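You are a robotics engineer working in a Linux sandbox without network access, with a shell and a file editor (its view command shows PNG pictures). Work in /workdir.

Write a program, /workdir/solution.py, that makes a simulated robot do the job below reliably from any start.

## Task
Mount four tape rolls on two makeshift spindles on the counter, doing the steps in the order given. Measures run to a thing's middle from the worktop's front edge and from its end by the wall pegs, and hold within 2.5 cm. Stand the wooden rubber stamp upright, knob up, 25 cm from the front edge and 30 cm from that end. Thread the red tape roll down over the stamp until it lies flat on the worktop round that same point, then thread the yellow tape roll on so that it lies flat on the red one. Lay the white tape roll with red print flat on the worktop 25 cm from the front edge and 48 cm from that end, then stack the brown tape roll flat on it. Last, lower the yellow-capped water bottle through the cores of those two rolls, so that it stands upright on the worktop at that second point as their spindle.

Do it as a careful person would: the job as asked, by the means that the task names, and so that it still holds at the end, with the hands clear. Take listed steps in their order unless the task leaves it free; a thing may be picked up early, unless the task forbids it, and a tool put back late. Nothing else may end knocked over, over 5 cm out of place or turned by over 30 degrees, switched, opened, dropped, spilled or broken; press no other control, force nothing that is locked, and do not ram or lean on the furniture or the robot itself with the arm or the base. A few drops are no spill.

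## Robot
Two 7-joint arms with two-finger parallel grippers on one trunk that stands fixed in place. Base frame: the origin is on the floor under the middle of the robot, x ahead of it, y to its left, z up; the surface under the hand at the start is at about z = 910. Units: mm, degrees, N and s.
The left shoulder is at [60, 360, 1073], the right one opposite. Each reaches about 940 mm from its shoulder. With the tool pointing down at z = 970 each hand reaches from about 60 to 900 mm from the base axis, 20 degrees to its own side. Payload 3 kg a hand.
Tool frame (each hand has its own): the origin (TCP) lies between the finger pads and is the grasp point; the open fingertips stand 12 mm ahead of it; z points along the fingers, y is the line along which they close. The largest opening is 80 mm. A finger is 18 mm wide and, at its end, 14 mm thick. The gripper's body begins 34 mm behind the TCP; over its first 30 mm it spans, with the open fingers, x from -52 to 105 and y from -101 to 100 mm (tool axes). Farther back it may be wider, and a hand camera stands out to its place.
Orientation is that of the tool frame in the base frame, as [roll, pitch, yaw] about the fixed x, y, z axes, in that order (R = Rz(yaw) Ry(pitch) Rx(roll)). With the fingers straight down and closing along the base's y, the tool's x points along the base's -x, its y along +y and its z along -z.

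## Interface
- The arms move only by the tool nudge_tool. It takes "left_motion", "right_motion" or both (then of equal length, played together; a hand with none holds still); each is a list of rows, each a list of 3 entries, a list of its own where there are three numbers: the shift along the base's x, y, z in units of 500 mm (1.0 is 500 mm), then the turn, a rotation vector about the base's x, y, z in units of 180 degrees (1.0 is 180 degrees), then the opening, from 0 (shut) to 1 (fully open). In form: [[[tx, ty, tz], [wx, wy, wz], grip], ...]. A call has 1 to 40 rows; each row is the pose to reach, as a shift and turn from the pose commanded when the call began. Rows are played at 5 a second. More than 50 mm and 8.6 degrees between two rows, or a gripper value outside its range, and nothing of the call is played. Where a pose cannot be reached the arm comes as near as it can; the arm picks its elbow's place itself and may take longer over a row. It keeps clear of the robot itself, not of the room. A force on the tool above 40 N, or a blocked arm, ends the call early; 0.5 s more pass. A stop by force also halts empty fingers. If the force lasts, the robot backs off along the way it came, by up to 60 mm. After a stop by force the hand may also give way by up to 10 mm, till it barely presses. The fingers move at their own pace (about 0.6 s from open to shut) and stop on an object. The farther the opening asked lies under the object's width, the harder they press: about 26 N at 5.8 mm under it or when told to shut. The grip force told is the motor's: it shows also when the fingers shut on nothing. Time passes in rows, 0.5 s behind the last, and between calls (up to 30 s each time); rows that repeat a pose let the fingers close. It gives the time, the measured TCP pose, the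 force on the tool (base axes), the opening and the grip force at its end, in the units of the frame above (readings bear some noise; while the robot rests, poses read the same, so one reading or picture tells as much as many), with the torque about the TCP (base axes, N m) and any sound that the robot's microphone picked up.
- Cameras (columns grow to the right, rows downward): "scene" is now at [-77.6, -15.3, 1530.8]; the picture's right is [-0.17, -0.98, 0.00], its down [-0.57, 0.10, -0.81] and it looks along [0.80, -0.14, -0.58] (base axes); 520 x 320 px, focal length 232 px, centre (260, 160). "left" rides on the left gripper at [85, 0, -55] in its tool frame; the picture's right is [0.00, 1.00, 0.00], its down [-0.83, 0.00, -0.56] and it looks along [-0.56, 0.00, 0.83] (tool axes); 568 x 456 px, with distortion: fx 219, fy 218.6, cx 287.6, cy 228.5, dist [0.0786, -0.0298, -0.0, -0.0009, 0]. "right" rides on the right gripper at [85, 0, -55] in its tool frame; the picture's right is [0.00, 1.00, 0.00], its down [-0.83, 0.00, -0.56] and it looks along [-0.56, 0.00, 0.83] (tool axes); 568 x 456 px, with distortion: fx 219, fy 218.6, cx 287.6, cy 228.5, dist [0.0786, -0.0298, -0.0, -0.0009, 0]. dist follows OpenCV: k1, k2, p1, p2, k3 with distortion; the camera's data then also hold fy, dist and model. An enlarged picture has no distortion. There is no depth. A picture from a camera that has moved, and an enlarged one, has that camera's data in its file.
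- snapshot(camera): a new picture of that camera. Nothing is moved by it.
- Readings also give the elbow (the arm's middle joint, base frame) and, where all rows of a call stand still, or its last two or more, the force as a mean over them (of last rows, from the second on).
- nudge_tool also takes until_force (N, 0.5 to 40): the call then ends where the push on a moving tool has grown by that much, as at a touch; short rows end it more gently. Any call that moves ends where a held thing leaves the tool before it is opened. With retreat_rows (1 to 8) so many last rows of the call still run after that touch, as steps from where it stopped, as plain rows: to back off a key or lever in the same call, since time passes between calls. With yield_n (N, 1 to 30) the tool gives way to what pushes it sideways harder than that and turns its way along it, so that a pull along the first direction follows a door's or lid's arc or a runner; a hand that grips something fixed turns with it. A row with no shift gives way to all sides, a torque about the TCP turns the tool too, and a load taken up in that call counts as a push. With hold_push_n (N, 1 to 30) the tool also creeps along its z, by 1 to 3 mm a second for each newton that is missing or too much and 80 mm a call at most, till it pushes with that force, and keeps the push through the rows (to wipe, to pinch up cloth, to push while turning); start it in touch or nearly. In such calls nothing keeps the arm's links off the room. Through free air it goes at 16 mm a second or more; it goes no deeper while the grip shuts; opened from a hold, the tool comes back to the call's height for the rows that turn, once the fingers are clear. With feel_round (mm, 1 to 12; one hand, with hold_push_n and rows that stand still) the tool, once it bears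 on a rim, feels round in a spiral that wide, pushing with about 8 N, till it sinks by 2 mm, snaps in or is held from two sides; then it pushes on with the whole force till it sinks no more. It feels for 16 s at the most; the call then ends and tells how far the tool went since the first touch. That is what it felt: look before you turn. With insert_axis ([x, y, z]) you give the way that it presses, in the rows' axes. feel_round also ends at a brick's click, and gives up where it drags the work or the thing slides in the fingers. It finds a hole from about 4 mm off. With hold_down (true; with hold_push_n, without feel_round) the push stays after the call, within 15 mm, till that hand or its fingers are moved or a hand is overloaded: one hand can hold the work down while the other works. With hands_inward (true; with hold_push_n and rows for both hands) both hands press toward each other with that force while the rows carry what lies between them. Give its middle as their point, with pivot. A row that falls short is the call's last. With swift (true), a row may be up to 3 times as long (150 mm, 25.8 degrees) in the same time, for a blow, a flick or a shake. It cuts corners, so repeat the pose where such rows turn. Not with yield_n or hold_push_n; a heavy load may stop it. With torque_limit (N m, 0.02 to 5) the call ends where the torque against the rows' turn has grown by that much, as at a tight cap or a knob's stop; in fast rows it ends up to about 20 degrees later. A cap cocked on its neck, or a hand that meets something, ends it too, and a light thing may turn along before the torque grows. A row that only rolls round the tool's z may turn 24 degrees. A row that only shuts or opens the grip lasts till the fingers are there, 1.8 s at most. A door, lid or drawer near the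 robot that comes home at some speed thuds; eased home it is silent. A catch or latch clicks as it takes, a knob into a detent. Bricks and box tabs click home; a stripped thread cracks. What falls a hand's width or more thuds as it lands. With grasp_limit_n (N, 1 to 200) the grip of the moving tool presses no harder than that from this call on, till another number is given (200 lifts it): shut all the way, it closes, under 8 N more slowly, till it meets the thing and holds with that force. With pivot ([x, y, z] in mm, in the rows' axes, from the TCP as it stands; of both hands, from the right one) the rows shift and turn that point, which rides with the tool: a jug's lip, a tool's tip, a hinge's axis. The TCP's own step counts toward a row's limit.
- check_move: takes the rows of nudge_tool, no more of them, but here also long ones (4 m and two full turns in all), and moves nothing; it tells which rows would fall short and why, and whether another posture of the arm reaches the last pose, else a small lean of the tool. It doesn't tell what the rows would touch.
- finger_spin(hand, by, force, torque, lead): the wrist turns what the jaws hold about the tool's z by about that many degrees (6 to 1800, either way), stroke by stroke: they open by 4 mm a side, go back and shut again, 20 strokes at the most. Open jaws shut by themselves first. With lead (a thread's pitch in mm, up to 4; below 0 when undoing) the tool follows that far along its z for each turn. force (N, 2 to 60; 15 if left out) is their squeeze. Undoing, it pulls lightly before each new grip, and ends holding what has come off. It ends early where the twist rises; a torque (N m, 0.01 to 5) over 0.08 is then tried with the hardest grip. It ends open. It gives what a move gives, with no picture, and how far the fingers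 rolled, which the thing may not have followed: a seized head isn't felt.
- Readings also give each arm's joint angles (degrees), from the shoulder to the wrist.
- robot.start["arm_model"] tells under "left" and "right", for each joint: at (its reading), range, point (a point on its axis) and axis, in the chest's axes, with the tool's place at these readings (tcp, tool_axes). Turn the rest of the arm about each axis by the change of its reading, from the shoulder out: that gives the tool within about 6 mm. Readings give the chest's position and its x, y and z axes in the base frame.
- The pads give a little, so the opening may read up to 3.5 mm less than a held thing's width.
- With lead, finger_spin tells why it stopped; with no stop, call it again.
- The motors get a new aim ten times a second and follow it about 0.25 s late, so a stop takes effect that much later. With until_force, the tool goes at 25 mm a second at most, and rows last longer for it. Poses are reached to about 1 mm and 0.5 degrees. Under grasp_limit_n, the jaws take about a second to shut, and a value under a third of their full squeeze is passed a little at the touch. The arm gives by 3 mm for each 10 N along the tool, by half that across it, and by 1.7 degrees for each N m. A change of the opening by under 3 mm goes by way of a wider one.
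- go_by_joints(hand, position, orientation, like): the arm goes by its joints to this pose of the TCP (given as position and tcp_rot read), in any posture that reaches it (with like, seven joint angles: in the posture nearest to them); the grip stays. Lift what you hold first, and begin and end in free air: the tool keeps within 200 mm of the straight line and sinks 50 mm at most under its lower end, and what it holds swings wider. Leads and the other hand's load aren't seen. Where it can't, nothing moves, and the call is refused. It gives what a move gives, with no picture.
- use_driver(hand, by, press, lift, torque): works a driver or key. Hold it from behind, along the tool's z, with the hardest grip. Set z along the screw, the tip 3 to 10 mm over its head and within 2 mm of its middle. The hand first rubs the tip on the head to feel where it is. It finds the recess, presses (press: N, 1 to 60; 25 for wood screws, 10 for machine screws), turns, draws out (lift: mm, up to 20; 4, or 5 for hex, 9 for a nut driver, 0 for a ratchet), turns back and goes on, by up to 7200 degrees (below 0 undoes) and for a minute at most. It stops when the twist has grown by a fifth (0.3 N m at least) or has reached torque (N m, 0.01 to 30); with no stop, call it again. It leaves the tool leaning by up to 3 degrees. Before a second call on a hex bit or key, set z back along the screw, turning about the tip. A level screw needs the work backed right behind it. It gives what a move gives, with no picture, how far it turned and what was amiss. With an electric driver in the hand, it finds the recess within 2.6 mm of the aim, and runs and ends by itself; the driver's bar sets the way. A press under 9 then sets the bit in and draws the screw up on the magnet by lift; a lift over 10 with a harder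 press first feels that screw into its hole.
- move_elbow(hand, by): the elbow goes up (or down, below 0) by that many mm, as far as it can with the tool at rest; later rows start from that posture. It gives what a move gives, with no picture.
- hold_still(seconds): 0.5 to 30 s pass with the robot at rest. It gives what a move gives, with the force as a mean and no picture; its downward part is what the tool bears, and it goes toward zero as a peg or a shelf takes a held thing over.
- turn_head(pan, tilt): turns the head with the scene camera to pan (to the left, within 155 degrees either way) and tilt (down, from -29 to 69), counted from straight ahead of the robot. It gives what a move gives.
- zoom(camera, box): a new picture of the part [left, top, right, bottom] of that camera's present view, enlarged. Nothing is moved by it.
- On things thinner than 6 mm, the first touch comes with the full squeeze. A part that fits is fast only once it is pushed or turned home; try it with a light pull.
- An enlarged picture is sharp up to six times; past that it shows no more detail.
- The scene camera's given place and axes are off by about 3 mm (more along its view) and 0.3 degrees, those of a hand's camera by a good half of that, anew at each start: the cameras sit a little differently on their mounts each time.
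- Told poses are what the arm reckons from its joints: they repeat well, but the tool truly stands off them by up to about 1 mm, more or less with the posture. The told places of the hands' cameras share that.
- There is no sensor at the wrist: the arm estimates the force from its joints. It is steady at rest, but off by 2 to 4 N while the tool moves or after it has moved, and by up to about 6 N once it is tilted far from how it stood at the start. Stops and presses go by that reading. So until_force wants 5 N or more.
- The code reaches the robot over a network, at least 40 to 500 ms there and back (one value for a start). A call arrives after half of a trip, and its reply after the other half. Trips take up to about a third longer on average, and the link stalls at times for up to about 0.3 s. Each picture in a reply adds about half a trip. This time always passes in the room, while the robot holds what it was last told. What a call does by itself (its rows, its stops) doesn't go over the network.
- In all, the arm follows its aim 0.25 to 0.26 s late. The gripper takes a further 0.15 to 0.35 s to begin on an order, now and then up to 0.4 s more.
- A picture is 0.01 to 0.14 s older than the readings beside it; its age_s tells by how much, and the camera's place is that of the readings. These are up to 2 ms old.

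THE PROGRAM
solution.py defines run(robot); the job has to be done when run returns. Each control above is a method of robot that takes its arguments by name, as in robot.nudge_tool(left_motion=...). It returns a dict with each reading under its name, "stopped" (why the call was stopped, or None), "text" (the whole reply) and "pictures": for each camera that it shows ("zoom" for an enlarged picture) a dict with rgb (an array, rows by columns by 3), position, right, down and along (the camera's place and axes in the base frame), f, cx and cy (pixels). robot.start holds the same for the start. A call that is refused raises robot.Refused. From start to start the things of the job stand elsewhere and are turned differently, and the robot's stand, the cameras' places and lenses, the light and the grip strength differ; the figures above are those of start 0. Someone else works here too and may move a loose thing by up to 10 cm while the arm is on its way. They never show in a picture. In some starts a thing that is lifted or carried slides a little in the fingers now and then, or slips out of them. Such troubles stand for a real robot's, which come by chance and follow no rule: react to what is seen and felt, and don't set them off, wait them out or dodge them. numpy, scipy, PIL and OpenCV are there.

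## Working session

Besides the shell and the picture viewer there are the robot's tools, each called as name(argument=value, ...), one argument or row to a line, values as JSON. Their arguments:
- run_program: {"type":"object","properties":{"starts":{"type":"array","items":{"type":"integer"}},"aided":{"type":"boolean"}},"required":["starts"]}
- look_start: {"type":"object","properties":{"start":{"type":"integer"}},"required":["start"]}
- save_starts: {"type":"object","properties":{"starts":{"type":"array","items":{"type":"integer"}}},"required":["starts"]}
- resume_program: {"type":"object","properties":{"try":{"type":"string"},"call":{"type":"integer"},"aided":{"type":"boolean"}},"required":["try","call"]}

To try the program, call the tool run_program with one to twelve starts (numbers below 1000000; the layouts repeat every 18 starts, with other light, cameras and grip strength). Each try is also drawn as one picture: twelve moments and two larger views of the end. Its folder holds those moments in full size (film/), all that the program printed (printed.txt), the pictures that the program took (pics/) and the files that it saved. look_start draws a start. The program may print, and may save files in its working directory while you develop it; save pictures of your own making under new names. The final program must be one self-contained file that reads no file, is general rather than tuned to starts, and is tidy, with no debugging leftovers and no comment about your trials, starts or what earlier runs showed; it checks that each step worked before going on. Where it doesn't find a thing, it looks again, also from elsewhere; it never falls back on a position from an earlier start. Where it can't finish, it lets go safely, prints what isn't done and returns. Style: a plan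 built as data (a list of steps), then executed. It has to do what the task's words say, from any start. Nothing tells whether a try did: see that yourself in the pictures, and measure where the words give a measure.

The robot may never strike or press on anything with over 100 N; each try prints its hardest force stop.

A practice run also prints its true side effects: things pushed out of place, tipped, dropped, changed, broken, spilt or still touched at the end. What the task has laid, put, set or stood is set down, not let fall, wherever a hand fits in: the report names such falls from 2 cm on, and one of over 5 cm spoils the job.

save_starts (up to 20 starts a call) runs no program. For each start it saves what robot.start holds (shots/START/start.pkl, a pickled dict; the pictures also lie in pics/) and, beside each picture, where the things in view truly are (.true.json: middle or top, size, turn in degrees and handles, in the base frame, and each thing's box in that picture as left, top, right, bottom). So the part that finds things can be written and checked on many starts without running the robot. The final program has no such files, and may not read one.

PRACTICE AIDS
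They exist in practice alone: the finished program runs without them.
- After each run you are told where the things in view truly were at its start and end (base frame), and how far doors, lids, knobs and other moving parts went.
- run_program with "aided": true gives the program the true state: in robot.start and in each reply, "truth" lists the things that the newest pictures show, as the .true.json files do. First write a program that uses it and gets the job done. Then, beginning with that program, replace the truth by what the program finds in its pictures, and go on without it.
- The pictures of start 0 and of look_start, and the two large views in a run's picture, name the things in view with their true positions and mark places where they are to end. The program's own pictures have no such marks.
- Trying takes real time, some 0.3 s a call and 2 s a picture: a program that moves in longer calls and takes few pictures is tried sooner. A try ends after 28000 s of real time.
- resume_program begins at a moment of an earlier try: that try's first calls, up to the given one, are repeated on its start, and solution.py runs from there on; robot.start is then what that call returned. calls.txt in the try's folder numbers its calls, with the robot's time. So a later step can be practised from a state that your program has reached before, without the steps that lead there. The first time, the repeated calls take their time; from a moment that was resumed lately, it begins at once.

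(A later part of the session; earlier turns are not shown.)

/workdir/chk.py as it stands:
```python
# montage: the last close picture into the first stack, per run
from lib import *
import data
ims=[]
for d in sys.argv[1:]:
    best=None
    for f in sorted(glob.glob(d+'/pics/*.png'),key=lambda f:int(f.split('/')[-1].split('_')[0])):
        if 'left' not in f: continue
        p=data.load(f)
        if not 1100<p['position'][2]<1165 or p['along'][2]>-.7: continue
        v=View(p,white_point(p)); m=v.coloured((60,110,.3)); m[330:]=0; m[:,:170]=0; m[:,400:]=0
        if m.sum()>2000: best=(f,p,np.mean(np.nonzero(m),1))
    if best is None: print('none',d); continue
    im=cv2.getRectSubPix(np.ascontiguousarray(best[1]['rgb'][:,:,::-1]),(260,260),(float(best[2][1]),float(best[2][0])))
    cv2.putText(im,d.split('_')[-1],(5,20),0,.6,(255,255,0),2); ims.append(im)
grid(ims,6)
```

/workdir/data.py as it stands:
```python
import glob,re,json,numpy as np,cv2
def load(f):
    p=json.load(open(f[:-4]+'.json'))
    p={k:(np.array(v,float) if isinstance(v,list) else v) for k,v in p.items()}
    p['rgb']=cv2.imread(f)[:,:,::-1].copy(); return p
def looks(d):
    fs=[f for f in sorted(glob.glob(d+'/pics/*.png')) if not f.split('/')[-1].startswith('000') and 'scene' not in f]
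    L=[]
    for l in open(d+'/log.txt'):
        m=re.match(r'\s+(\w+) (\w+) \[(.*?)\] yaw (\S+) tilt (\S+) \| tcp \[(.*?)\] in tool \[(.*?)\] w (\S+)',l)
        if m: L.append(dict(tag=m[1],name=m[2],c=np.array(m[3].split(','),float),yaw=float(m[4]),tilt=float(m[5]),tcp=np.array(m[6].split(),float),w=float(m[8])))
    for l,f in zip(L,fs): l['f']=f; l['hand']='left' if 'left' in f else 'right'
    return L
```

run_program(
  starts=[3609,3610,3611,3612,3613,3614,3615,3616,3617],
)

```text
start 3609: the program ran to its end; ended at 196 s after 135 calls; force stops 0; side effects: none; picture: runs/033_start3609/film.png
truly, at the start (base frame, mm): rubber stamp middle [687.0, -95.0, 949.0], turned 180.0 degrees; service counter worktop top [788.0, -750.0, 910.0], turned -90.0 degrees; tape roll middle [594.0, 260.0, 935.0], turned 123.0 degrees; tape roll middle [742.0, 225.0, 935.0], turned 74.0 degrees; tape roll middle [630.0, -207.0, 935.0], turned -3.0 degrees; tape roll middle [754.0, -272.0, 935.0], turned 85.0 degrees; water bottle middle [830.0, -158.0, 1016.0], turned 180.0 degrees; lid middle [830.0, -158.0, 1120.0], turned 180.0 degrees; kitchen scale tare button middle [842.0, 17.0, 929.0], slid to -0.0 (shut 0.0, open 2.0)
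truly, at the end (base frame, mm): service counter worktop top [788.0, -750.0, 910.0], turned -90.0 degrees; tape roll middle [727.0, 47.0, 935.0], turned 118.0 degrees; tape roll middle [727.0, 47.0, 985.0], turned 62.0 degrees; tape roll middle [727.0, -132.0, 935.0], turned 0.0 degrees; tape roll middle [728.0, -132.0, 985.0], turned 64.0 degrees; water bottle middle [727.0, -133.0, 1016.0], turned -178.0 degrees; lid middle [727.0, -133.0, 1120.0], turned -178.0 degrees; microfibre cloth middle [629.0, -702.0, 913.0], its own corners [[500.0, -561.0, 913.0], [487.0, -821.0, 913.0], [750.0, -837.0, 913.0], [763.0, -577.0, 913.0]], 100% lying open
truly, parts that move: kitchen scale tare button slides from 0 (shut) to 2 (open) mm: -0 at the start, -0 to -0 on the way, -0 at the end; top left service counter drawer slides from 0 (shut) to 475 (open) mm: 0 at the start, 0 to 0 on the way, 0 at the end; second left service counter drawer slides from 0 (shut) to 475 (open) mm: 0 at the start, 0 to 0 on the way, 0 at the end; socket switch turns from -7 (shut) to 7 (open) degrees: -7 at the start, -7 to -7 on the way, -7 at the end; second socket switch turns from -7 (shut) to 7 (open) degrees: 7 at the start, 7 to 7 on the way, 7 at the end
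All steps are done.

start 3610: the program ran to its end; ended at 209 s after 135 calls; force stops 0; side effects: none; picture: runs/033_start3610/film.png
truly, at the start (base frame, mm): rubber stamp middle [713.0, -115.0, 949.0], turned -180.0 degrees; service counter worktop top [788.0, -750.0, 910.0], turned -90.0 degrees; tape roll middle [661.0, 227.0, 935.0], turned 40.0 degrees; tape roll middle [817.0, 225.0, 935.0], turned 15.0 degrees; tape roll middle [636.0, -268.0, 935.0], turned -129.0 degrees; tape roll middle [801.0, -325.0, 935.0], turned -9.0 degrees; water bottle middle [896.0, -209.0, 1016.0], turned 59.0 degrees; lid middle [896.0, -209.0, 1120.0], turned 59.0 degrees
truly, at the end (base frame, mm): service counter worktop top [788.0, -750.0, 910.0], turned -90.0 degrees; tape roll middle [728.0, 49.0, 935.0], turned 30.0 degrees; tape roll middle [728.0, 49.0, 985.0], turned 19.0 degrees; tape roll middle [729.0, -129.0, 935.0], turned -114.0 degrees; tape roll middle [729.0, -129.0, 985.0], turned 15.0 degrees; water bottle middle [727.0, -128.0, 1016.0], turned 60.0 degrees; lid middle [727.0, -128.0, 1120.0], turned 60.0 degrees; microfibre cloth middle [629.0, -702.0, 913.0], its own corners [[501.0, -561.0, 913.0], [488.0, -820.0, 913.0], [750.0, -837.0, 913.0], [763.0, -577.0, 913.0]], 100% lying open
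truly, parts that move: kitchen scale tare button slides from 0 (shut) to 2 (open) mm: -0 at the start, -0 to -0 on the way, -0 at the end; top left service counter drawer slides from 0 (shut) to 475 (open) mm: 0 at the start, 0 to 0 on the way, 0 at the end; second left service counter drawer slides from 0 (shut) to 475 (open) mm: 0 at the start, 0 to 0 on the way, 0 at the end; socket switch turns from -7 (shut) to 7 (open) degrees: -7 at the start, -7 to -7 on the way, -7 at the end; second socket switch turns from -7 (shut) to 7 (open) degrees: 7 at the start, 7 to 7 on the way, 7 at the end
All steps are done.

start 3611: the program ran to its end; ended at 219 s after 135 calls; force stops 0; side effects: none; picture: runs/033_start3611/film.png
truly, at the start (base frame, mm): rubber stamp middle [767.0, -36.0, 949.0], turned -180.0 degrees; service counter worktop top [788.0, -750.0, 910.0], turned -90.0 degrees; tape roll middle [609.0, 174.0, 935.0], turned 41.0 degrees; tape roll middle [760.0, 211.0, 935.0], turned 165.0 degrees; tape roll middle [642.0, -241.0, 935.0], turned 179.0 degrees; tape roll middle [796.0, -311.0, 935.0], turned -49.0 degrees; water bottle middle [871.0, -168.0, 1016.0], turned -45.0 degrees; lid middle [871.0, -168.0, 1120.0], turned -45.0 degrees; kitchen scale tare button middle [842.0, -6.0, 929.0], slid to -0.0 (shut 0.0, open 2.0)
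truly, at the end (base frame, mm): service counter worktop top [788.0, -750.0, 910.0], turned -90.0 degrees; tape roll middle [730.0, 51.0, 935.0], turned 36.0 degrees; tape roll middle [731.0, 50.0, 985.0], turned 163.0 degrees; tape roll middle [729.0, -128.0, 935.0], turned -177.0 degrees; tape roll middle [727.0, -129.0, 985.0], turned -55.0 degrees; water bottle middle [726.0, -128.0, 1016.0], turned -39.0 degrees; lid middle [726.0, -128.0, 1120.0], turned -39.0 degrees; microfibre cloth middle [629.0, -702.0, 913.0], its own corners [[501.0, -561.0, 913.0], [488.0, -820.0, 913.0], [750.0, -837.0, 913.0], [763.0, -577.0, 913.0]], 100% lying open
truly, parts that move: kitchen scale tare button slides from 0 (shut) to 2 (open) mm: -0 at the start, -0 to -0 on the way, -0 at the end; second socket switch turns from -7 (shut) to 7 (open) degrees: 7 at the start, 7 to 7 on the way, 7 at the end; top left service counter drawer slides from 0 (shut) to 475 (open) mm: 0 at the start, 0 to 0 on the way, 0 at the end; second left service counter drawer slides from 0 (shut) to 475 (open) mm: 0 at the start, 0 to 0 on the way, 0 at the end; socket switch turns from -7 (shut) to 7 (open) degrees: -7 at the start, -7 to -7 on the way, -7 at the end
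All steps are done.

start 3612: the program ran to its end; ended at 249 s after 135 calls; force stops 0; side effects: none; picture: runs/033_start3612/film.png
truly, at the start (base frame, mm): rubber stamp middle [691.0, -258.0, 949.0], turned -180.0 degrees; service counter worktop top [788.0, -750.0, 910.0], turned -90.0 degrees; tape roll middle [573.0, 146.0, 935.0], turned -105.0 degrees; tape roll middle [720.0, 195.0, 935.0], turned -73.0 degrees; tape roll middle [570.0, -287.0, 935.0], turned 180.0 degrees; tape roll middle [726.0, -344.0, 935.0], turned 87.0 degrees; water bottle middle [858.0, -168.0, 1016.0], turned -176.0 degrees; lid middle [858.0, -168.0, 1120.0], turned -176.0 degrees
truly, at the end (base frame, mm): service counter worktop top [788.0, -750.0, 910.0], turned -90.0 degrees; tape roll middle [730.0, 47.0, 935.0], turned -103.0 degrees; tape roll middle [729.0, 47.0, 985.0], turned -81.0 degrees; tape roll middle [730.0, -130.0, 935.0], turned -170.0 degrees; tape roll middle [730.0, -129.0, 985.0], turned 102.0 degrees; water bottle middle [730.0, -128.0, 1016.0], turned -170.0 degrees; lid middle [730.0, -128.0, 1120.0], turned -170.0 degrees; microfibre cloth middle [629.0, -702.0, 913.0], its own corners [[501.0, -561.0, 913.0], [488.0, -820.0, 913.0], [750.0, -837.0, 913.0], [763.0, -577.0, 913.0]], 100% lying open
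truly, parts that move: kitchen scale tare button slides from 0 (shut) to 2 (open) mm: -0 at the start, -0 to -0 on the way, -0 at the end; second socket switch turns from -7 (shut) to 7 (open) degrees: 7 at the start, 7 to 7 on the way, 7 at the end; top left service counter drawer slides from 0 (shut) to 475 (open) mm: 0 at the start, 0 to 0 on the way, 0 at the end; second left service counter drawer slides from 0 (shut) to 475 (open) mm: 0 at the start, 0 to 0 on the way, 0 at the end; socket switch turns from -7 (shut) to 7 (open) degrees: -7 at the start, -7 to -7 on the way, -7 at the end
All steps are done.

start 3613: the program ran to its end; ended at 198 s after 131 calls; force stops 0; side effects: none; picture: runs/033_start3613/film.png
truly, at the start (base frame, mm): rubber stamp middle [551.0, -41.0, 949.0], turned 180.0 degrees; service counter worktop top [838.0, -700.0, 910.0], turned -90.0 degrees; tape roll middle [643.0, 286.0, 935.0], turned -89.0 degrees; tape roll middle [834.0, 305.0, 935.0], turned 106.0 degrees; tape roll middle [634.0, -228.0, 935.0], turned -69.0 degrees; tape roll middle [819.0, -264.0, 935.0], turned 68.0 degrees; water bottle middle [927.0, -120.0, 1016.0], turned 162.0 degrees; lid middle [927.0, -120.0, 1120.0], turned 162.0 degrees
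truly, at the end (base frame, mm): service counter worktop top [838.0, -700.0, 910.0], turned -90.0 degrees; tape roll middle [779.0, 102.0, 935.0], turned -98.0 degrees; tape roll middle [779.0, 103.0, 985.0], turned 87.0 degrees; tape roll middle [778.0, -80.0, 935.0], turned -57.0 degrees; tape roll middle [778.0, -80.0, 985.0], turned 92.0 degrees; water bottle middle [776.0, -81.0, 1016.0], turned 168.0 degrees; microfibre cloth middle [679.0, -652.0, 913.0], its own corners [[550.0, -511.0, 913.0], [537.0, -771.0, 913.0], [800.0, -787.0, 913.0], [813.0, -527.0, 913.0]], 100% lying open; lid middle [776.0, -81.0, 1120.0], turned 168.0 degrees
truly, parts that move: top left service counter drawer slides from 0 (shut) to 475 (open) mm: 0 at the start, 0 to 0 on the way, 0 at the end; kitchen scale tare button slides from 0 (shut) to 2 (open) mm: -0 at the start, -0 to -0 on the way, -0 at the end; second left service counter drawer slides from 0 (shut) to 475 (open) mm: 0 at the start, 0 to 0 on the way, 0 at the end; socket switch turns from -7 (shut) to 7 (open) degrees: -7 at the start, -7 to -7 on the way, -7 at the end; second socket switch turns from -7 (shut) to 7 (open) degrees: 7 at the start, 7 to 7 on the way, 7 at the end
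All steps are done.

start 3614: the program ran to its end; ended at 223 s after 135 calls; force stops 0; side effects: none; picture: runs/033_start3614/film.png
truly, at the start (base frame, mm): rubber stamp middle [706.0, -122.0, 949.0], turned -180.0 degrees; service counter worktop top [788.0, -750.0, 910.0], turned -90.0 degrees; tape roll middle [610.0, 181.0, 935.0], turned -78.0 degrees; tape roll middle [780.0, 200.0, 935.0], turned 180.0 degrees; tape roll middle [582.0, -284.0, 935.0], turned 144.0 degrees; tape roll middle [733.0, -337.0, 935.0], turned 109.0 degrees; water bottle middle [871.0, -231.0, 1016.0], turned 99.0 degrees; lid middle [871.0, -231.0, 1120.0], turned 99.0 degrees; kitchen scale tare button middle [872.0, -25.0, 929.0], slid to -0.0 (shut 0.0, open 2.0)
truly, at the end (base frame, mm): service counter worktop top [788.0, -750.0, 910.0], turned -90.0 degrees; tape roll middle [727.0, 52.0, 935.0], turned -80.0 degrees; tape roll middle [726.0, 52.0, 985.0], turned -169.0 degrees; tape roll middle [727.0, -129.0, 935.0], turned 147.0 degrees; tape roll middle [727.0, -130.0, 985.0], turned 125.0 degrees; water bottle middle [725.0, -129.0, 1016.0], turned 109.0 degrees; lid middle [725.0, -129.0, 1120.0], turned 109.0 degrees; microfibre cloth middle [629.0, -702.0, 913.0], its own corners [[501.0, -561.0, 913.0], [488.0, -820.0, 913.0], [750.0, -837.0, 913.0], [763.0, -577.0, 913.0]], 100% lying open
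truly, parts that move: kitchen scale tare button slides from 0 (shut) to 2 (open) mm: -0 at the start, -0 to -0 on the way, -0 at the end; second socket switch turns from -7 (shut) to 7 (open) degrees: 7 at the start, 7 to 7 on the way, 7 at the end; top left service counter drawer slides from 0 (shut) to 475 (open) mm: 0 at the start, 0 to 0 on the way, 0 at the end; second left service counter drawer slides from 0 (shut) to 475 (open) mm: 0 at the start, 0 to 0 on the way, 0 at the end; socket switch turns from -7 (shut) to 7 (open) degrees: -7 at the start, -7 to -7 on the way, -7 at the end
All steps are done.

start 3615: the program ran to its end; ended at 191 s after 132 calls; force stops 0; side effects: none; picture: runs/033_start3615/film.png
truly, at the start (base frame, mm): rubber stamp middle [649.0, 90.0, 949.0], turned 180.0 degrees; service counter worktop top [788.0, -700.0, 910.0], turned -90.0 degrees; tape roll middle [662.0, 265.0, 935.0], turned 38.0 degrees; tape roll middle [818.0, 248.0, 935.0], turned 1.0 degrees; tape roll middle [627.0, -213.0, 935.0], turned 180.0 degrees; tape roll middle [789.0, -279.0, 935.0], turned -177.0 degrees; water bottle middle [836.0, -161.0, 1016.0], turned -118.0 degrees; lid middle [836.0, -161.0, 1120.0], turned -118.0 degrees
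truly, at the end (base frame, mm): service counter worktop top [788.0, -700.0, 910.0], turned -90.0 degrees; tape roll middle [729.0, 100.0, 935.0], turned 25.0 degrees; tape roll middle [729.0, 99.0, 985.0], turned 29.0 degrees; tape roll middle [730.0, -81.0, 935.0], turned -179.0 degrees; tape roll middle [730.0, -80.0, 985.0], turned -174.0 degrees; water bottle middle [727.0, -79.0, 1016.0], turned -110.0 degrees; microfibre cloth middle [629.0, -652.0, 913.0], its own corners [[500.0, -511.0, 913.0], [487.0, -771.0, 913.0], [750.0, -787.0, 913.0], [763.0, -527.0, 913.0]], 100% lying open; lid middle [727.0, -79.0, 1120.0], turned -110.0 degrees
truly, parts that move: kitchen scale tare button slides from 0 (shut) to 2 (open) mm: -0 at the start, -0 to -0 on the way, -0 at the end; top left service counter drawer slides from 0 (shut) to 475 (open) mm: 0 at the start, 0 to 0 on the way, 0 at the end; second left service counter drawer slides from 0 (shut) to 475 (open) mm: 0 at the start, 0 to 0 on the way, 0 at the end; socket switch turns from -7 (shut) to 7 (open) degrees: -7 at the start, -7 to -7 on the way, -7 at the end; second socket switch turns from -7 (shut) to 7 (open) degrees: 7 at the start, 7 to 7 on the way, 7 at the end
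All steps are done.

start 3616: the program ran to its end; ended at 185 s after 131 calls; force stops 0; side effects: none; picture: runs/033_start3616/film.png
truly, at the start (base frame, mm): rubber stamp middle [505.0, -22.0, 949.0], turned 180.0 degrees; service counter worktop top [788.0, -700.0, 910.0], turned -90.0 degrees; tape roll middle [595.0, 323.0, 935.0], turned 38.0 degrees; tape roll middle [744.0, 334.0, 935.0], turned 9.0 degrees; tape roll middle [575.0, -210.0, 935.0], turned -16.0 degrees; tape roll middle [740.0, -269.0, 935.0], turned 115.0 degrees; water bottle middle [858.0, -113.0, 1016.0], turned 36.0 degrees; lid middle [858.0, -113.0, 1120.0], turned 36.0 degrees; ink pad middle [980.0, -320.0, 918.0], turned 180.0 degrees; pen pot middle [978.0, -109.0, 959.0], turned -90.0 degrees; kitchen scale tare button middle [842.0, 56.0, 929.0], slid to -0.0 (shut 0.0, open 2.0)
truly, at the end (base frame, mm): service counter worktop top [788.0, -700.0, 910.0], turned -90.0 degrees; tape roll middle [728.0, 97.0, 935.0], turned 25.0 degrees; tape roll middle [727.0, 97.0, 985.0], turned -5.0 degrees; tape roll middle [728.0, -80.0, 935.0], turned -8.0 degrees; tape roll middle [728.0, -81.0, 985.0], turned 129.0 degrees; water bottle middle [728.0, -82.0, 1016.0], turned 50.0 degrees; microfibre cloth middle [629.0, -652.0, 913.0], its own corners [[500.0, -511.0, 913.0], [487.0, -771.0, 913.0], [750.0, -787.0, 913.0], [763.0, -527.0, 913.0]], 100% lying open; lid middle [728.0, -82.0, 1120.0], turned 50.0 degrees
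truly, parts that move: kitchen scale tare button slides from 0 (shut) to 2 (open) mm: -0 at the start, -0 to -0 on the way, -0 at the end; top left service counter drawer slides from 0 (shut) to 475 (open) mm: 0 at the start, 0 to 0 on the way, 0 at the end; second left service counter drawer slides from 0 (shut) to 475 (open) mm: 0 at the start, 0 to 0 on the way, 0 at the end; socket switch turns from -7 (shut) to 7 (open) degrees: -7 at the start, -7 to -7 on the way, -7 at the end; second socket switch turns from -7 (shut) to 7 (open) degrees: 7 at the start, 7 to 7 on the way, 7 at the end
All steps are done.

start 3617: the program ran to its end; ended at 277 s after 162 calls; force stops 0; side effects: none; picture: runs/033_start3617/film.png
truly, at the start (base frame, mm): rubber stamp middle [609.0, -190.0, 949.0], turned -180.0 degrees; service counter worktop top [788.0, -800.0, 910.0], turned -90.0 degrees; tape roll middle [595.0, 190.0, 935.0], turned -24.0 degrees; tape roll middle [756.0, 237.0, 935.0], turned -14.0 degrees; tape roll middle [570.0, -270.0, 935.0], turned 180.0 degrees; tape roll middle [713.0, -323.0, 935.0], turned -128.0 degrees; water bottle middle [870.0, -217.0, 1016.0], turned -84.0 degrees; lid middle [870.0, -217.0, 1120.0], turned -84.0 degrees; kitchen scale tare button middle [842.0, -33.0, 929.0], slid to -0.0 (shut 0.0, open 2.0); kitchen scale middle [928.0, 22.0, 919.0], turned -90.0 degrees
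truly, at the end (base frame, mm): service counter worktop top [788.0, -800.0, 910.0], turned -90.0 degrees; tape roll middle [730.0, -2.0, 935.0], turned -31.0 degrees; tape roll middle [730.0, -2.0, 985.0], turned -37.0 degrees; tape roll middle [731.0, -178.0, 935.0], turned -169.0 degrees; tape roll middle [730.0, -178.0, 985.0], turned -128.0 degrees; water bottle middle [730.0, -179.0, 1016.0], turned -76.0 degrees; lid middle [730.0, -179.0, 1120.0], turned -76.0 degrees
truly, parts that move: kitchen scale tare button slides from 0 (shut) to 2 (open) mm: -0 at the start, -0 to -0 on the way, -0 at the end; second socket switch turns from -7 (shut) to 7 (open) degrees: 7 at the start, 7 to 7 on the way, 7 at the end; socket switch turns from -7 (shut) to 7 (open) degrees: -7 at the start, -7 to -7 on the way, -7 at the end; top left service counter drawer slides from 0 (shut) to 475 (open) mm: 0 at the start, 0 to 0 on the way, 0 at the end; second left service counter drawer slides from 0 (shut) to 475 (open) mm: 0 at the start, 0 to 0 on the way, 0 at the end
Trouble: the stamp slipped from the fingers.
All steps are done.
```

```bash
cd /workdir && python3 chk.py runs/032_* runs/033_* && ls -la pics/o.png && cat runs/033_start3617/printed.txt && grep -L "All steps are done" runs/03[23]_*/printed.txt; grep -H Trouble runs/03[23]_*/printed.txt
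```

```text
-rw-r--r-- 1 agent agent 1885879 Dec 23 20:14 pics/o.png
Trouble: the stamp slipped from the fingers.
All steps are done.
runs/032_start3602/printed.txt:Trouble: the stamp slipped from the fingers.
runs/033_start3617/printed.txt:Trouble: the stamp slipped from the fingers.
```

View /workdir/pics/o.png

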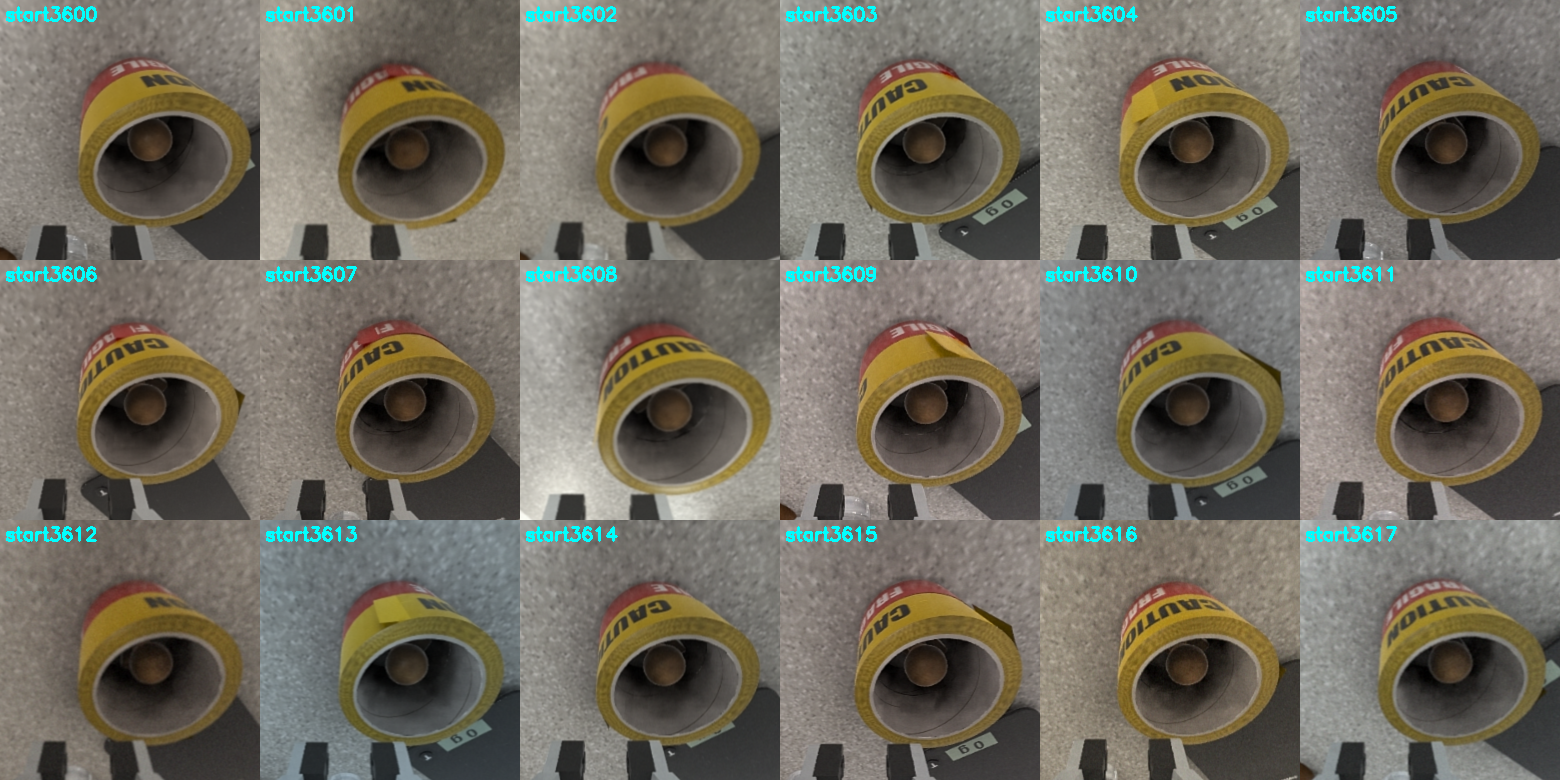

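View /workdir/runs/033_start3617/film.png

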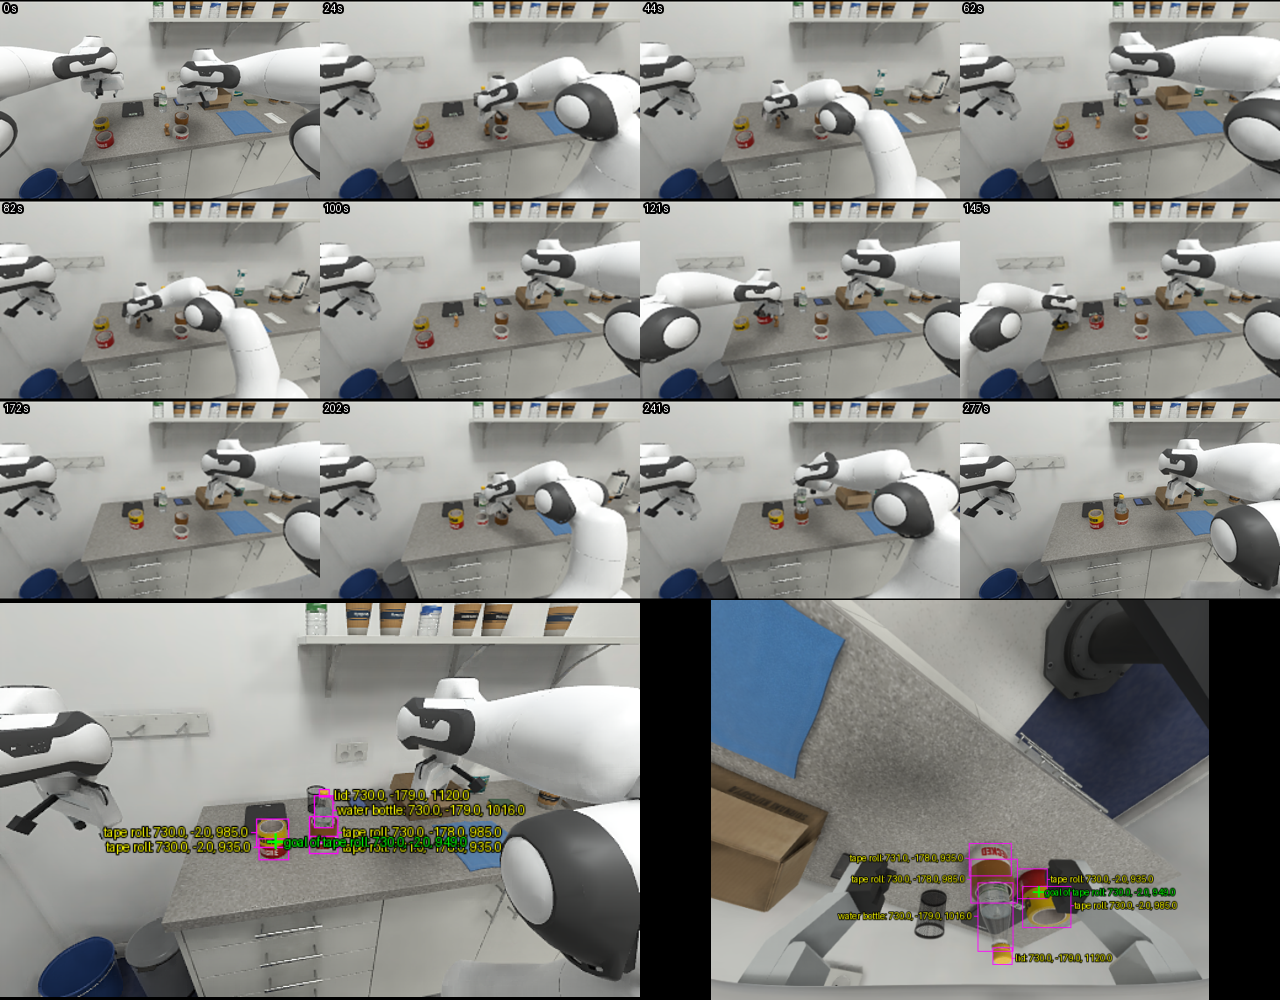

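```bash
cd /workdir && cmp solution.py final_v2.py && echo same && python3 -m py_compile solution.py && grep -nE "open\(|pickle|imwrite|imread|truth|np\.load|np\.save|debug|DEBUG|trial|TODO" solution.py; echo ---; grep -n "^import\|^from\|print(" solution.py; echo ---; sed -n 1,30p solution.py; echo ...; tail -90 solution.py; grep -n -i "slip\|left the tool\|thud" runs/033_start3617/calls.txt | head
```

```text
same
---
6:from collections import Counter
7:from dataclasses import dataclass
8:from itertools import islice, product
9:from operator import itemgetter
11:import cv2
12:import numpy as np
13:from scipy import ndimage
14:from scipy.spatial import cKDTree
15:from scipy.spatial.transform import Rotation
1391:                    print(f"Trouble: {trouble}.")
1415:            print(f"Trouble: {trouble}.")
1427:        print(f"Trouble: {trouble}.")
1429:    print("Not done: " + "; ".join(undone) + "." if undone else "All steps are done.")
---
"""Mount four tape rolls on two makeshift spindles: a rubber stamp and a water bottle.

Lengths are in mm and angles in degrees. A pose is a 4 x 4 matrix in the robot's base frame;
a thing's own frame has its origin in the middle of its foot and its z along its axis.
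"""
from collections import Counter
from dataclasses import dataclass
from itertools import islice, product
from operator import itemgetter

import cv2
import numpy as np
from scipy import ndimage
from scipy.spatial import cKDTree
from scipy.spatial.transform import Rotation

# ------------------------------------------------------------------------------------ the plan


@dataclass(frozen=True)
class Step:
    words: str
    thing: str
    spot: tuple        # from the worktop's front edge, and from its end by the wall pegs
    height: float = 0  # of the thing's foot over the worktop
    centre_on: str = None


FIRST_SPOT, SECOND_SPOT = (250, 300), (250, 480)
PLAN = [
...
        self.put_aside(choice.hand)

    def in_the_way(self, step):
        """The uppermost thing that has to be moved before the step can be done, if there is one."""
        scene = self.scene
        earlier = [each.thing for each in PLAN[:PLAN.index(step)]]
        pose = scene.pose(step.thing)
        names = [name for name in scene.overlapping(step.thing, scene.goal(step)) if name not in earlier]
        names += [name for name in scene.overlapping(step.thing, pose) if name not in [*earlier, "stamp"]
                  and apart(scene.poses[name], pose) < 45 and scene.poses[name][2, 3] > pose[2, 3] - 10]
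        return max(names, key=lambda name: middle_of(name, scene.poses[name])[2], default=None)

    def carry_out(self, step):
        scene, name = self.scene, step.thing
        blocker = name if has_fallen(scene.pose(name)) else self.in_the_way(step)
        if blocker:
            return self.clear_away(blocker, scene.poses[blocker])
        try:
            hand = self.choose_grip(name, scene.goal(step)).hand
        except Trouble:  # no hand manages both ends of the way, so go part of it
            return self.clear_away(name, scene.goal(step))
        if step.centre_on and (scene.known[step.centre_on].side != hand.side or scene.known[step.centre_on].error > 2):
            self.inspect(step.centre_on, hand)
        choice = self.hover(name, lambda: self.choose_grip(name, scene.goal(step)))
        if self.next_step() is not step or self.in_the_way(step):
            return None
        hand = choice.hand
        self.pick_up(name, choice)
        for _ in range(3):
            view = self.bring_over(hand, scene.goal(step))
            others = [other for other in scene.known if other != name]
            watcher = self.other(hand)
            gone = scene.watch(view, hand.side, others) + scene.watch(self.look(watcher), watcher.side, others)
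            if step.height and scene.track(step.centre_on, view, hand.side, enough=0.25) is False:
                gone.append(step.centre_on)
            if step.centre_on in gone or self.next_step(name) is not step or self.in_the_way(step):
                raise Trouble(f"things have moved while the {name} was on its way")
            if self.lower(hand, scene.goal(step)):
                return self.let_go(hand)
        raise Trouble(f"the {name} does not go down into its place")

    def next_step(self, in_hand=None):
        return next((step for step in PLAN if step.thing == in_hand or not self.scene.is_done(step)), None)

    def free_hands(self):
        """After trouble: put down what is held, and draw the hands back from the things."""
        for hand in self.hands.values():
            if hand.load:
                try:
                    self.put_aside(hand)
                except Trouble as trouble:
                    print(f"Trouble: {trouble}.")
            if hand.load:
                self.put_down_here(hand)
            if hand.tool[2, 3] < WORKTOP_Z + 230:
                self.withdraw(hand)


def execute(worker):
    """Do the first step of the plan that is not done, till a last look round finds them all done."""
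    attempts, upset = Counter(), False
    while max(attempts.values(), default=0) < 10:
        step = worker.next_step()
        attempts[step] += 1
        try:
            if upset:
                worker.free_hands()
            if upset or worker.scene.corner is None or step is None:
                worker.survey()
                upset = False
                if worker.next_step() is None:
                    return
            else:
                worker.carry_out(step)
        except Trouble as trouble:
            print(f"Trouble: {trouble}.")
            upset = True
    worker.free_hands()


def run(robot):
    worker = Worker(robot)
    try:
        execute(worker)
        for hand in worker.hands.values():
            worker.park(hand)
    except Trouble as trouble:
        print(f"Trouble: {trouble}.")
    undone = [step.words for step in PLAN if not worker.scene.is_done(step)]
    print("Not done: " + "; ".join(undone) + "." if undone else "All steps are done.")
```

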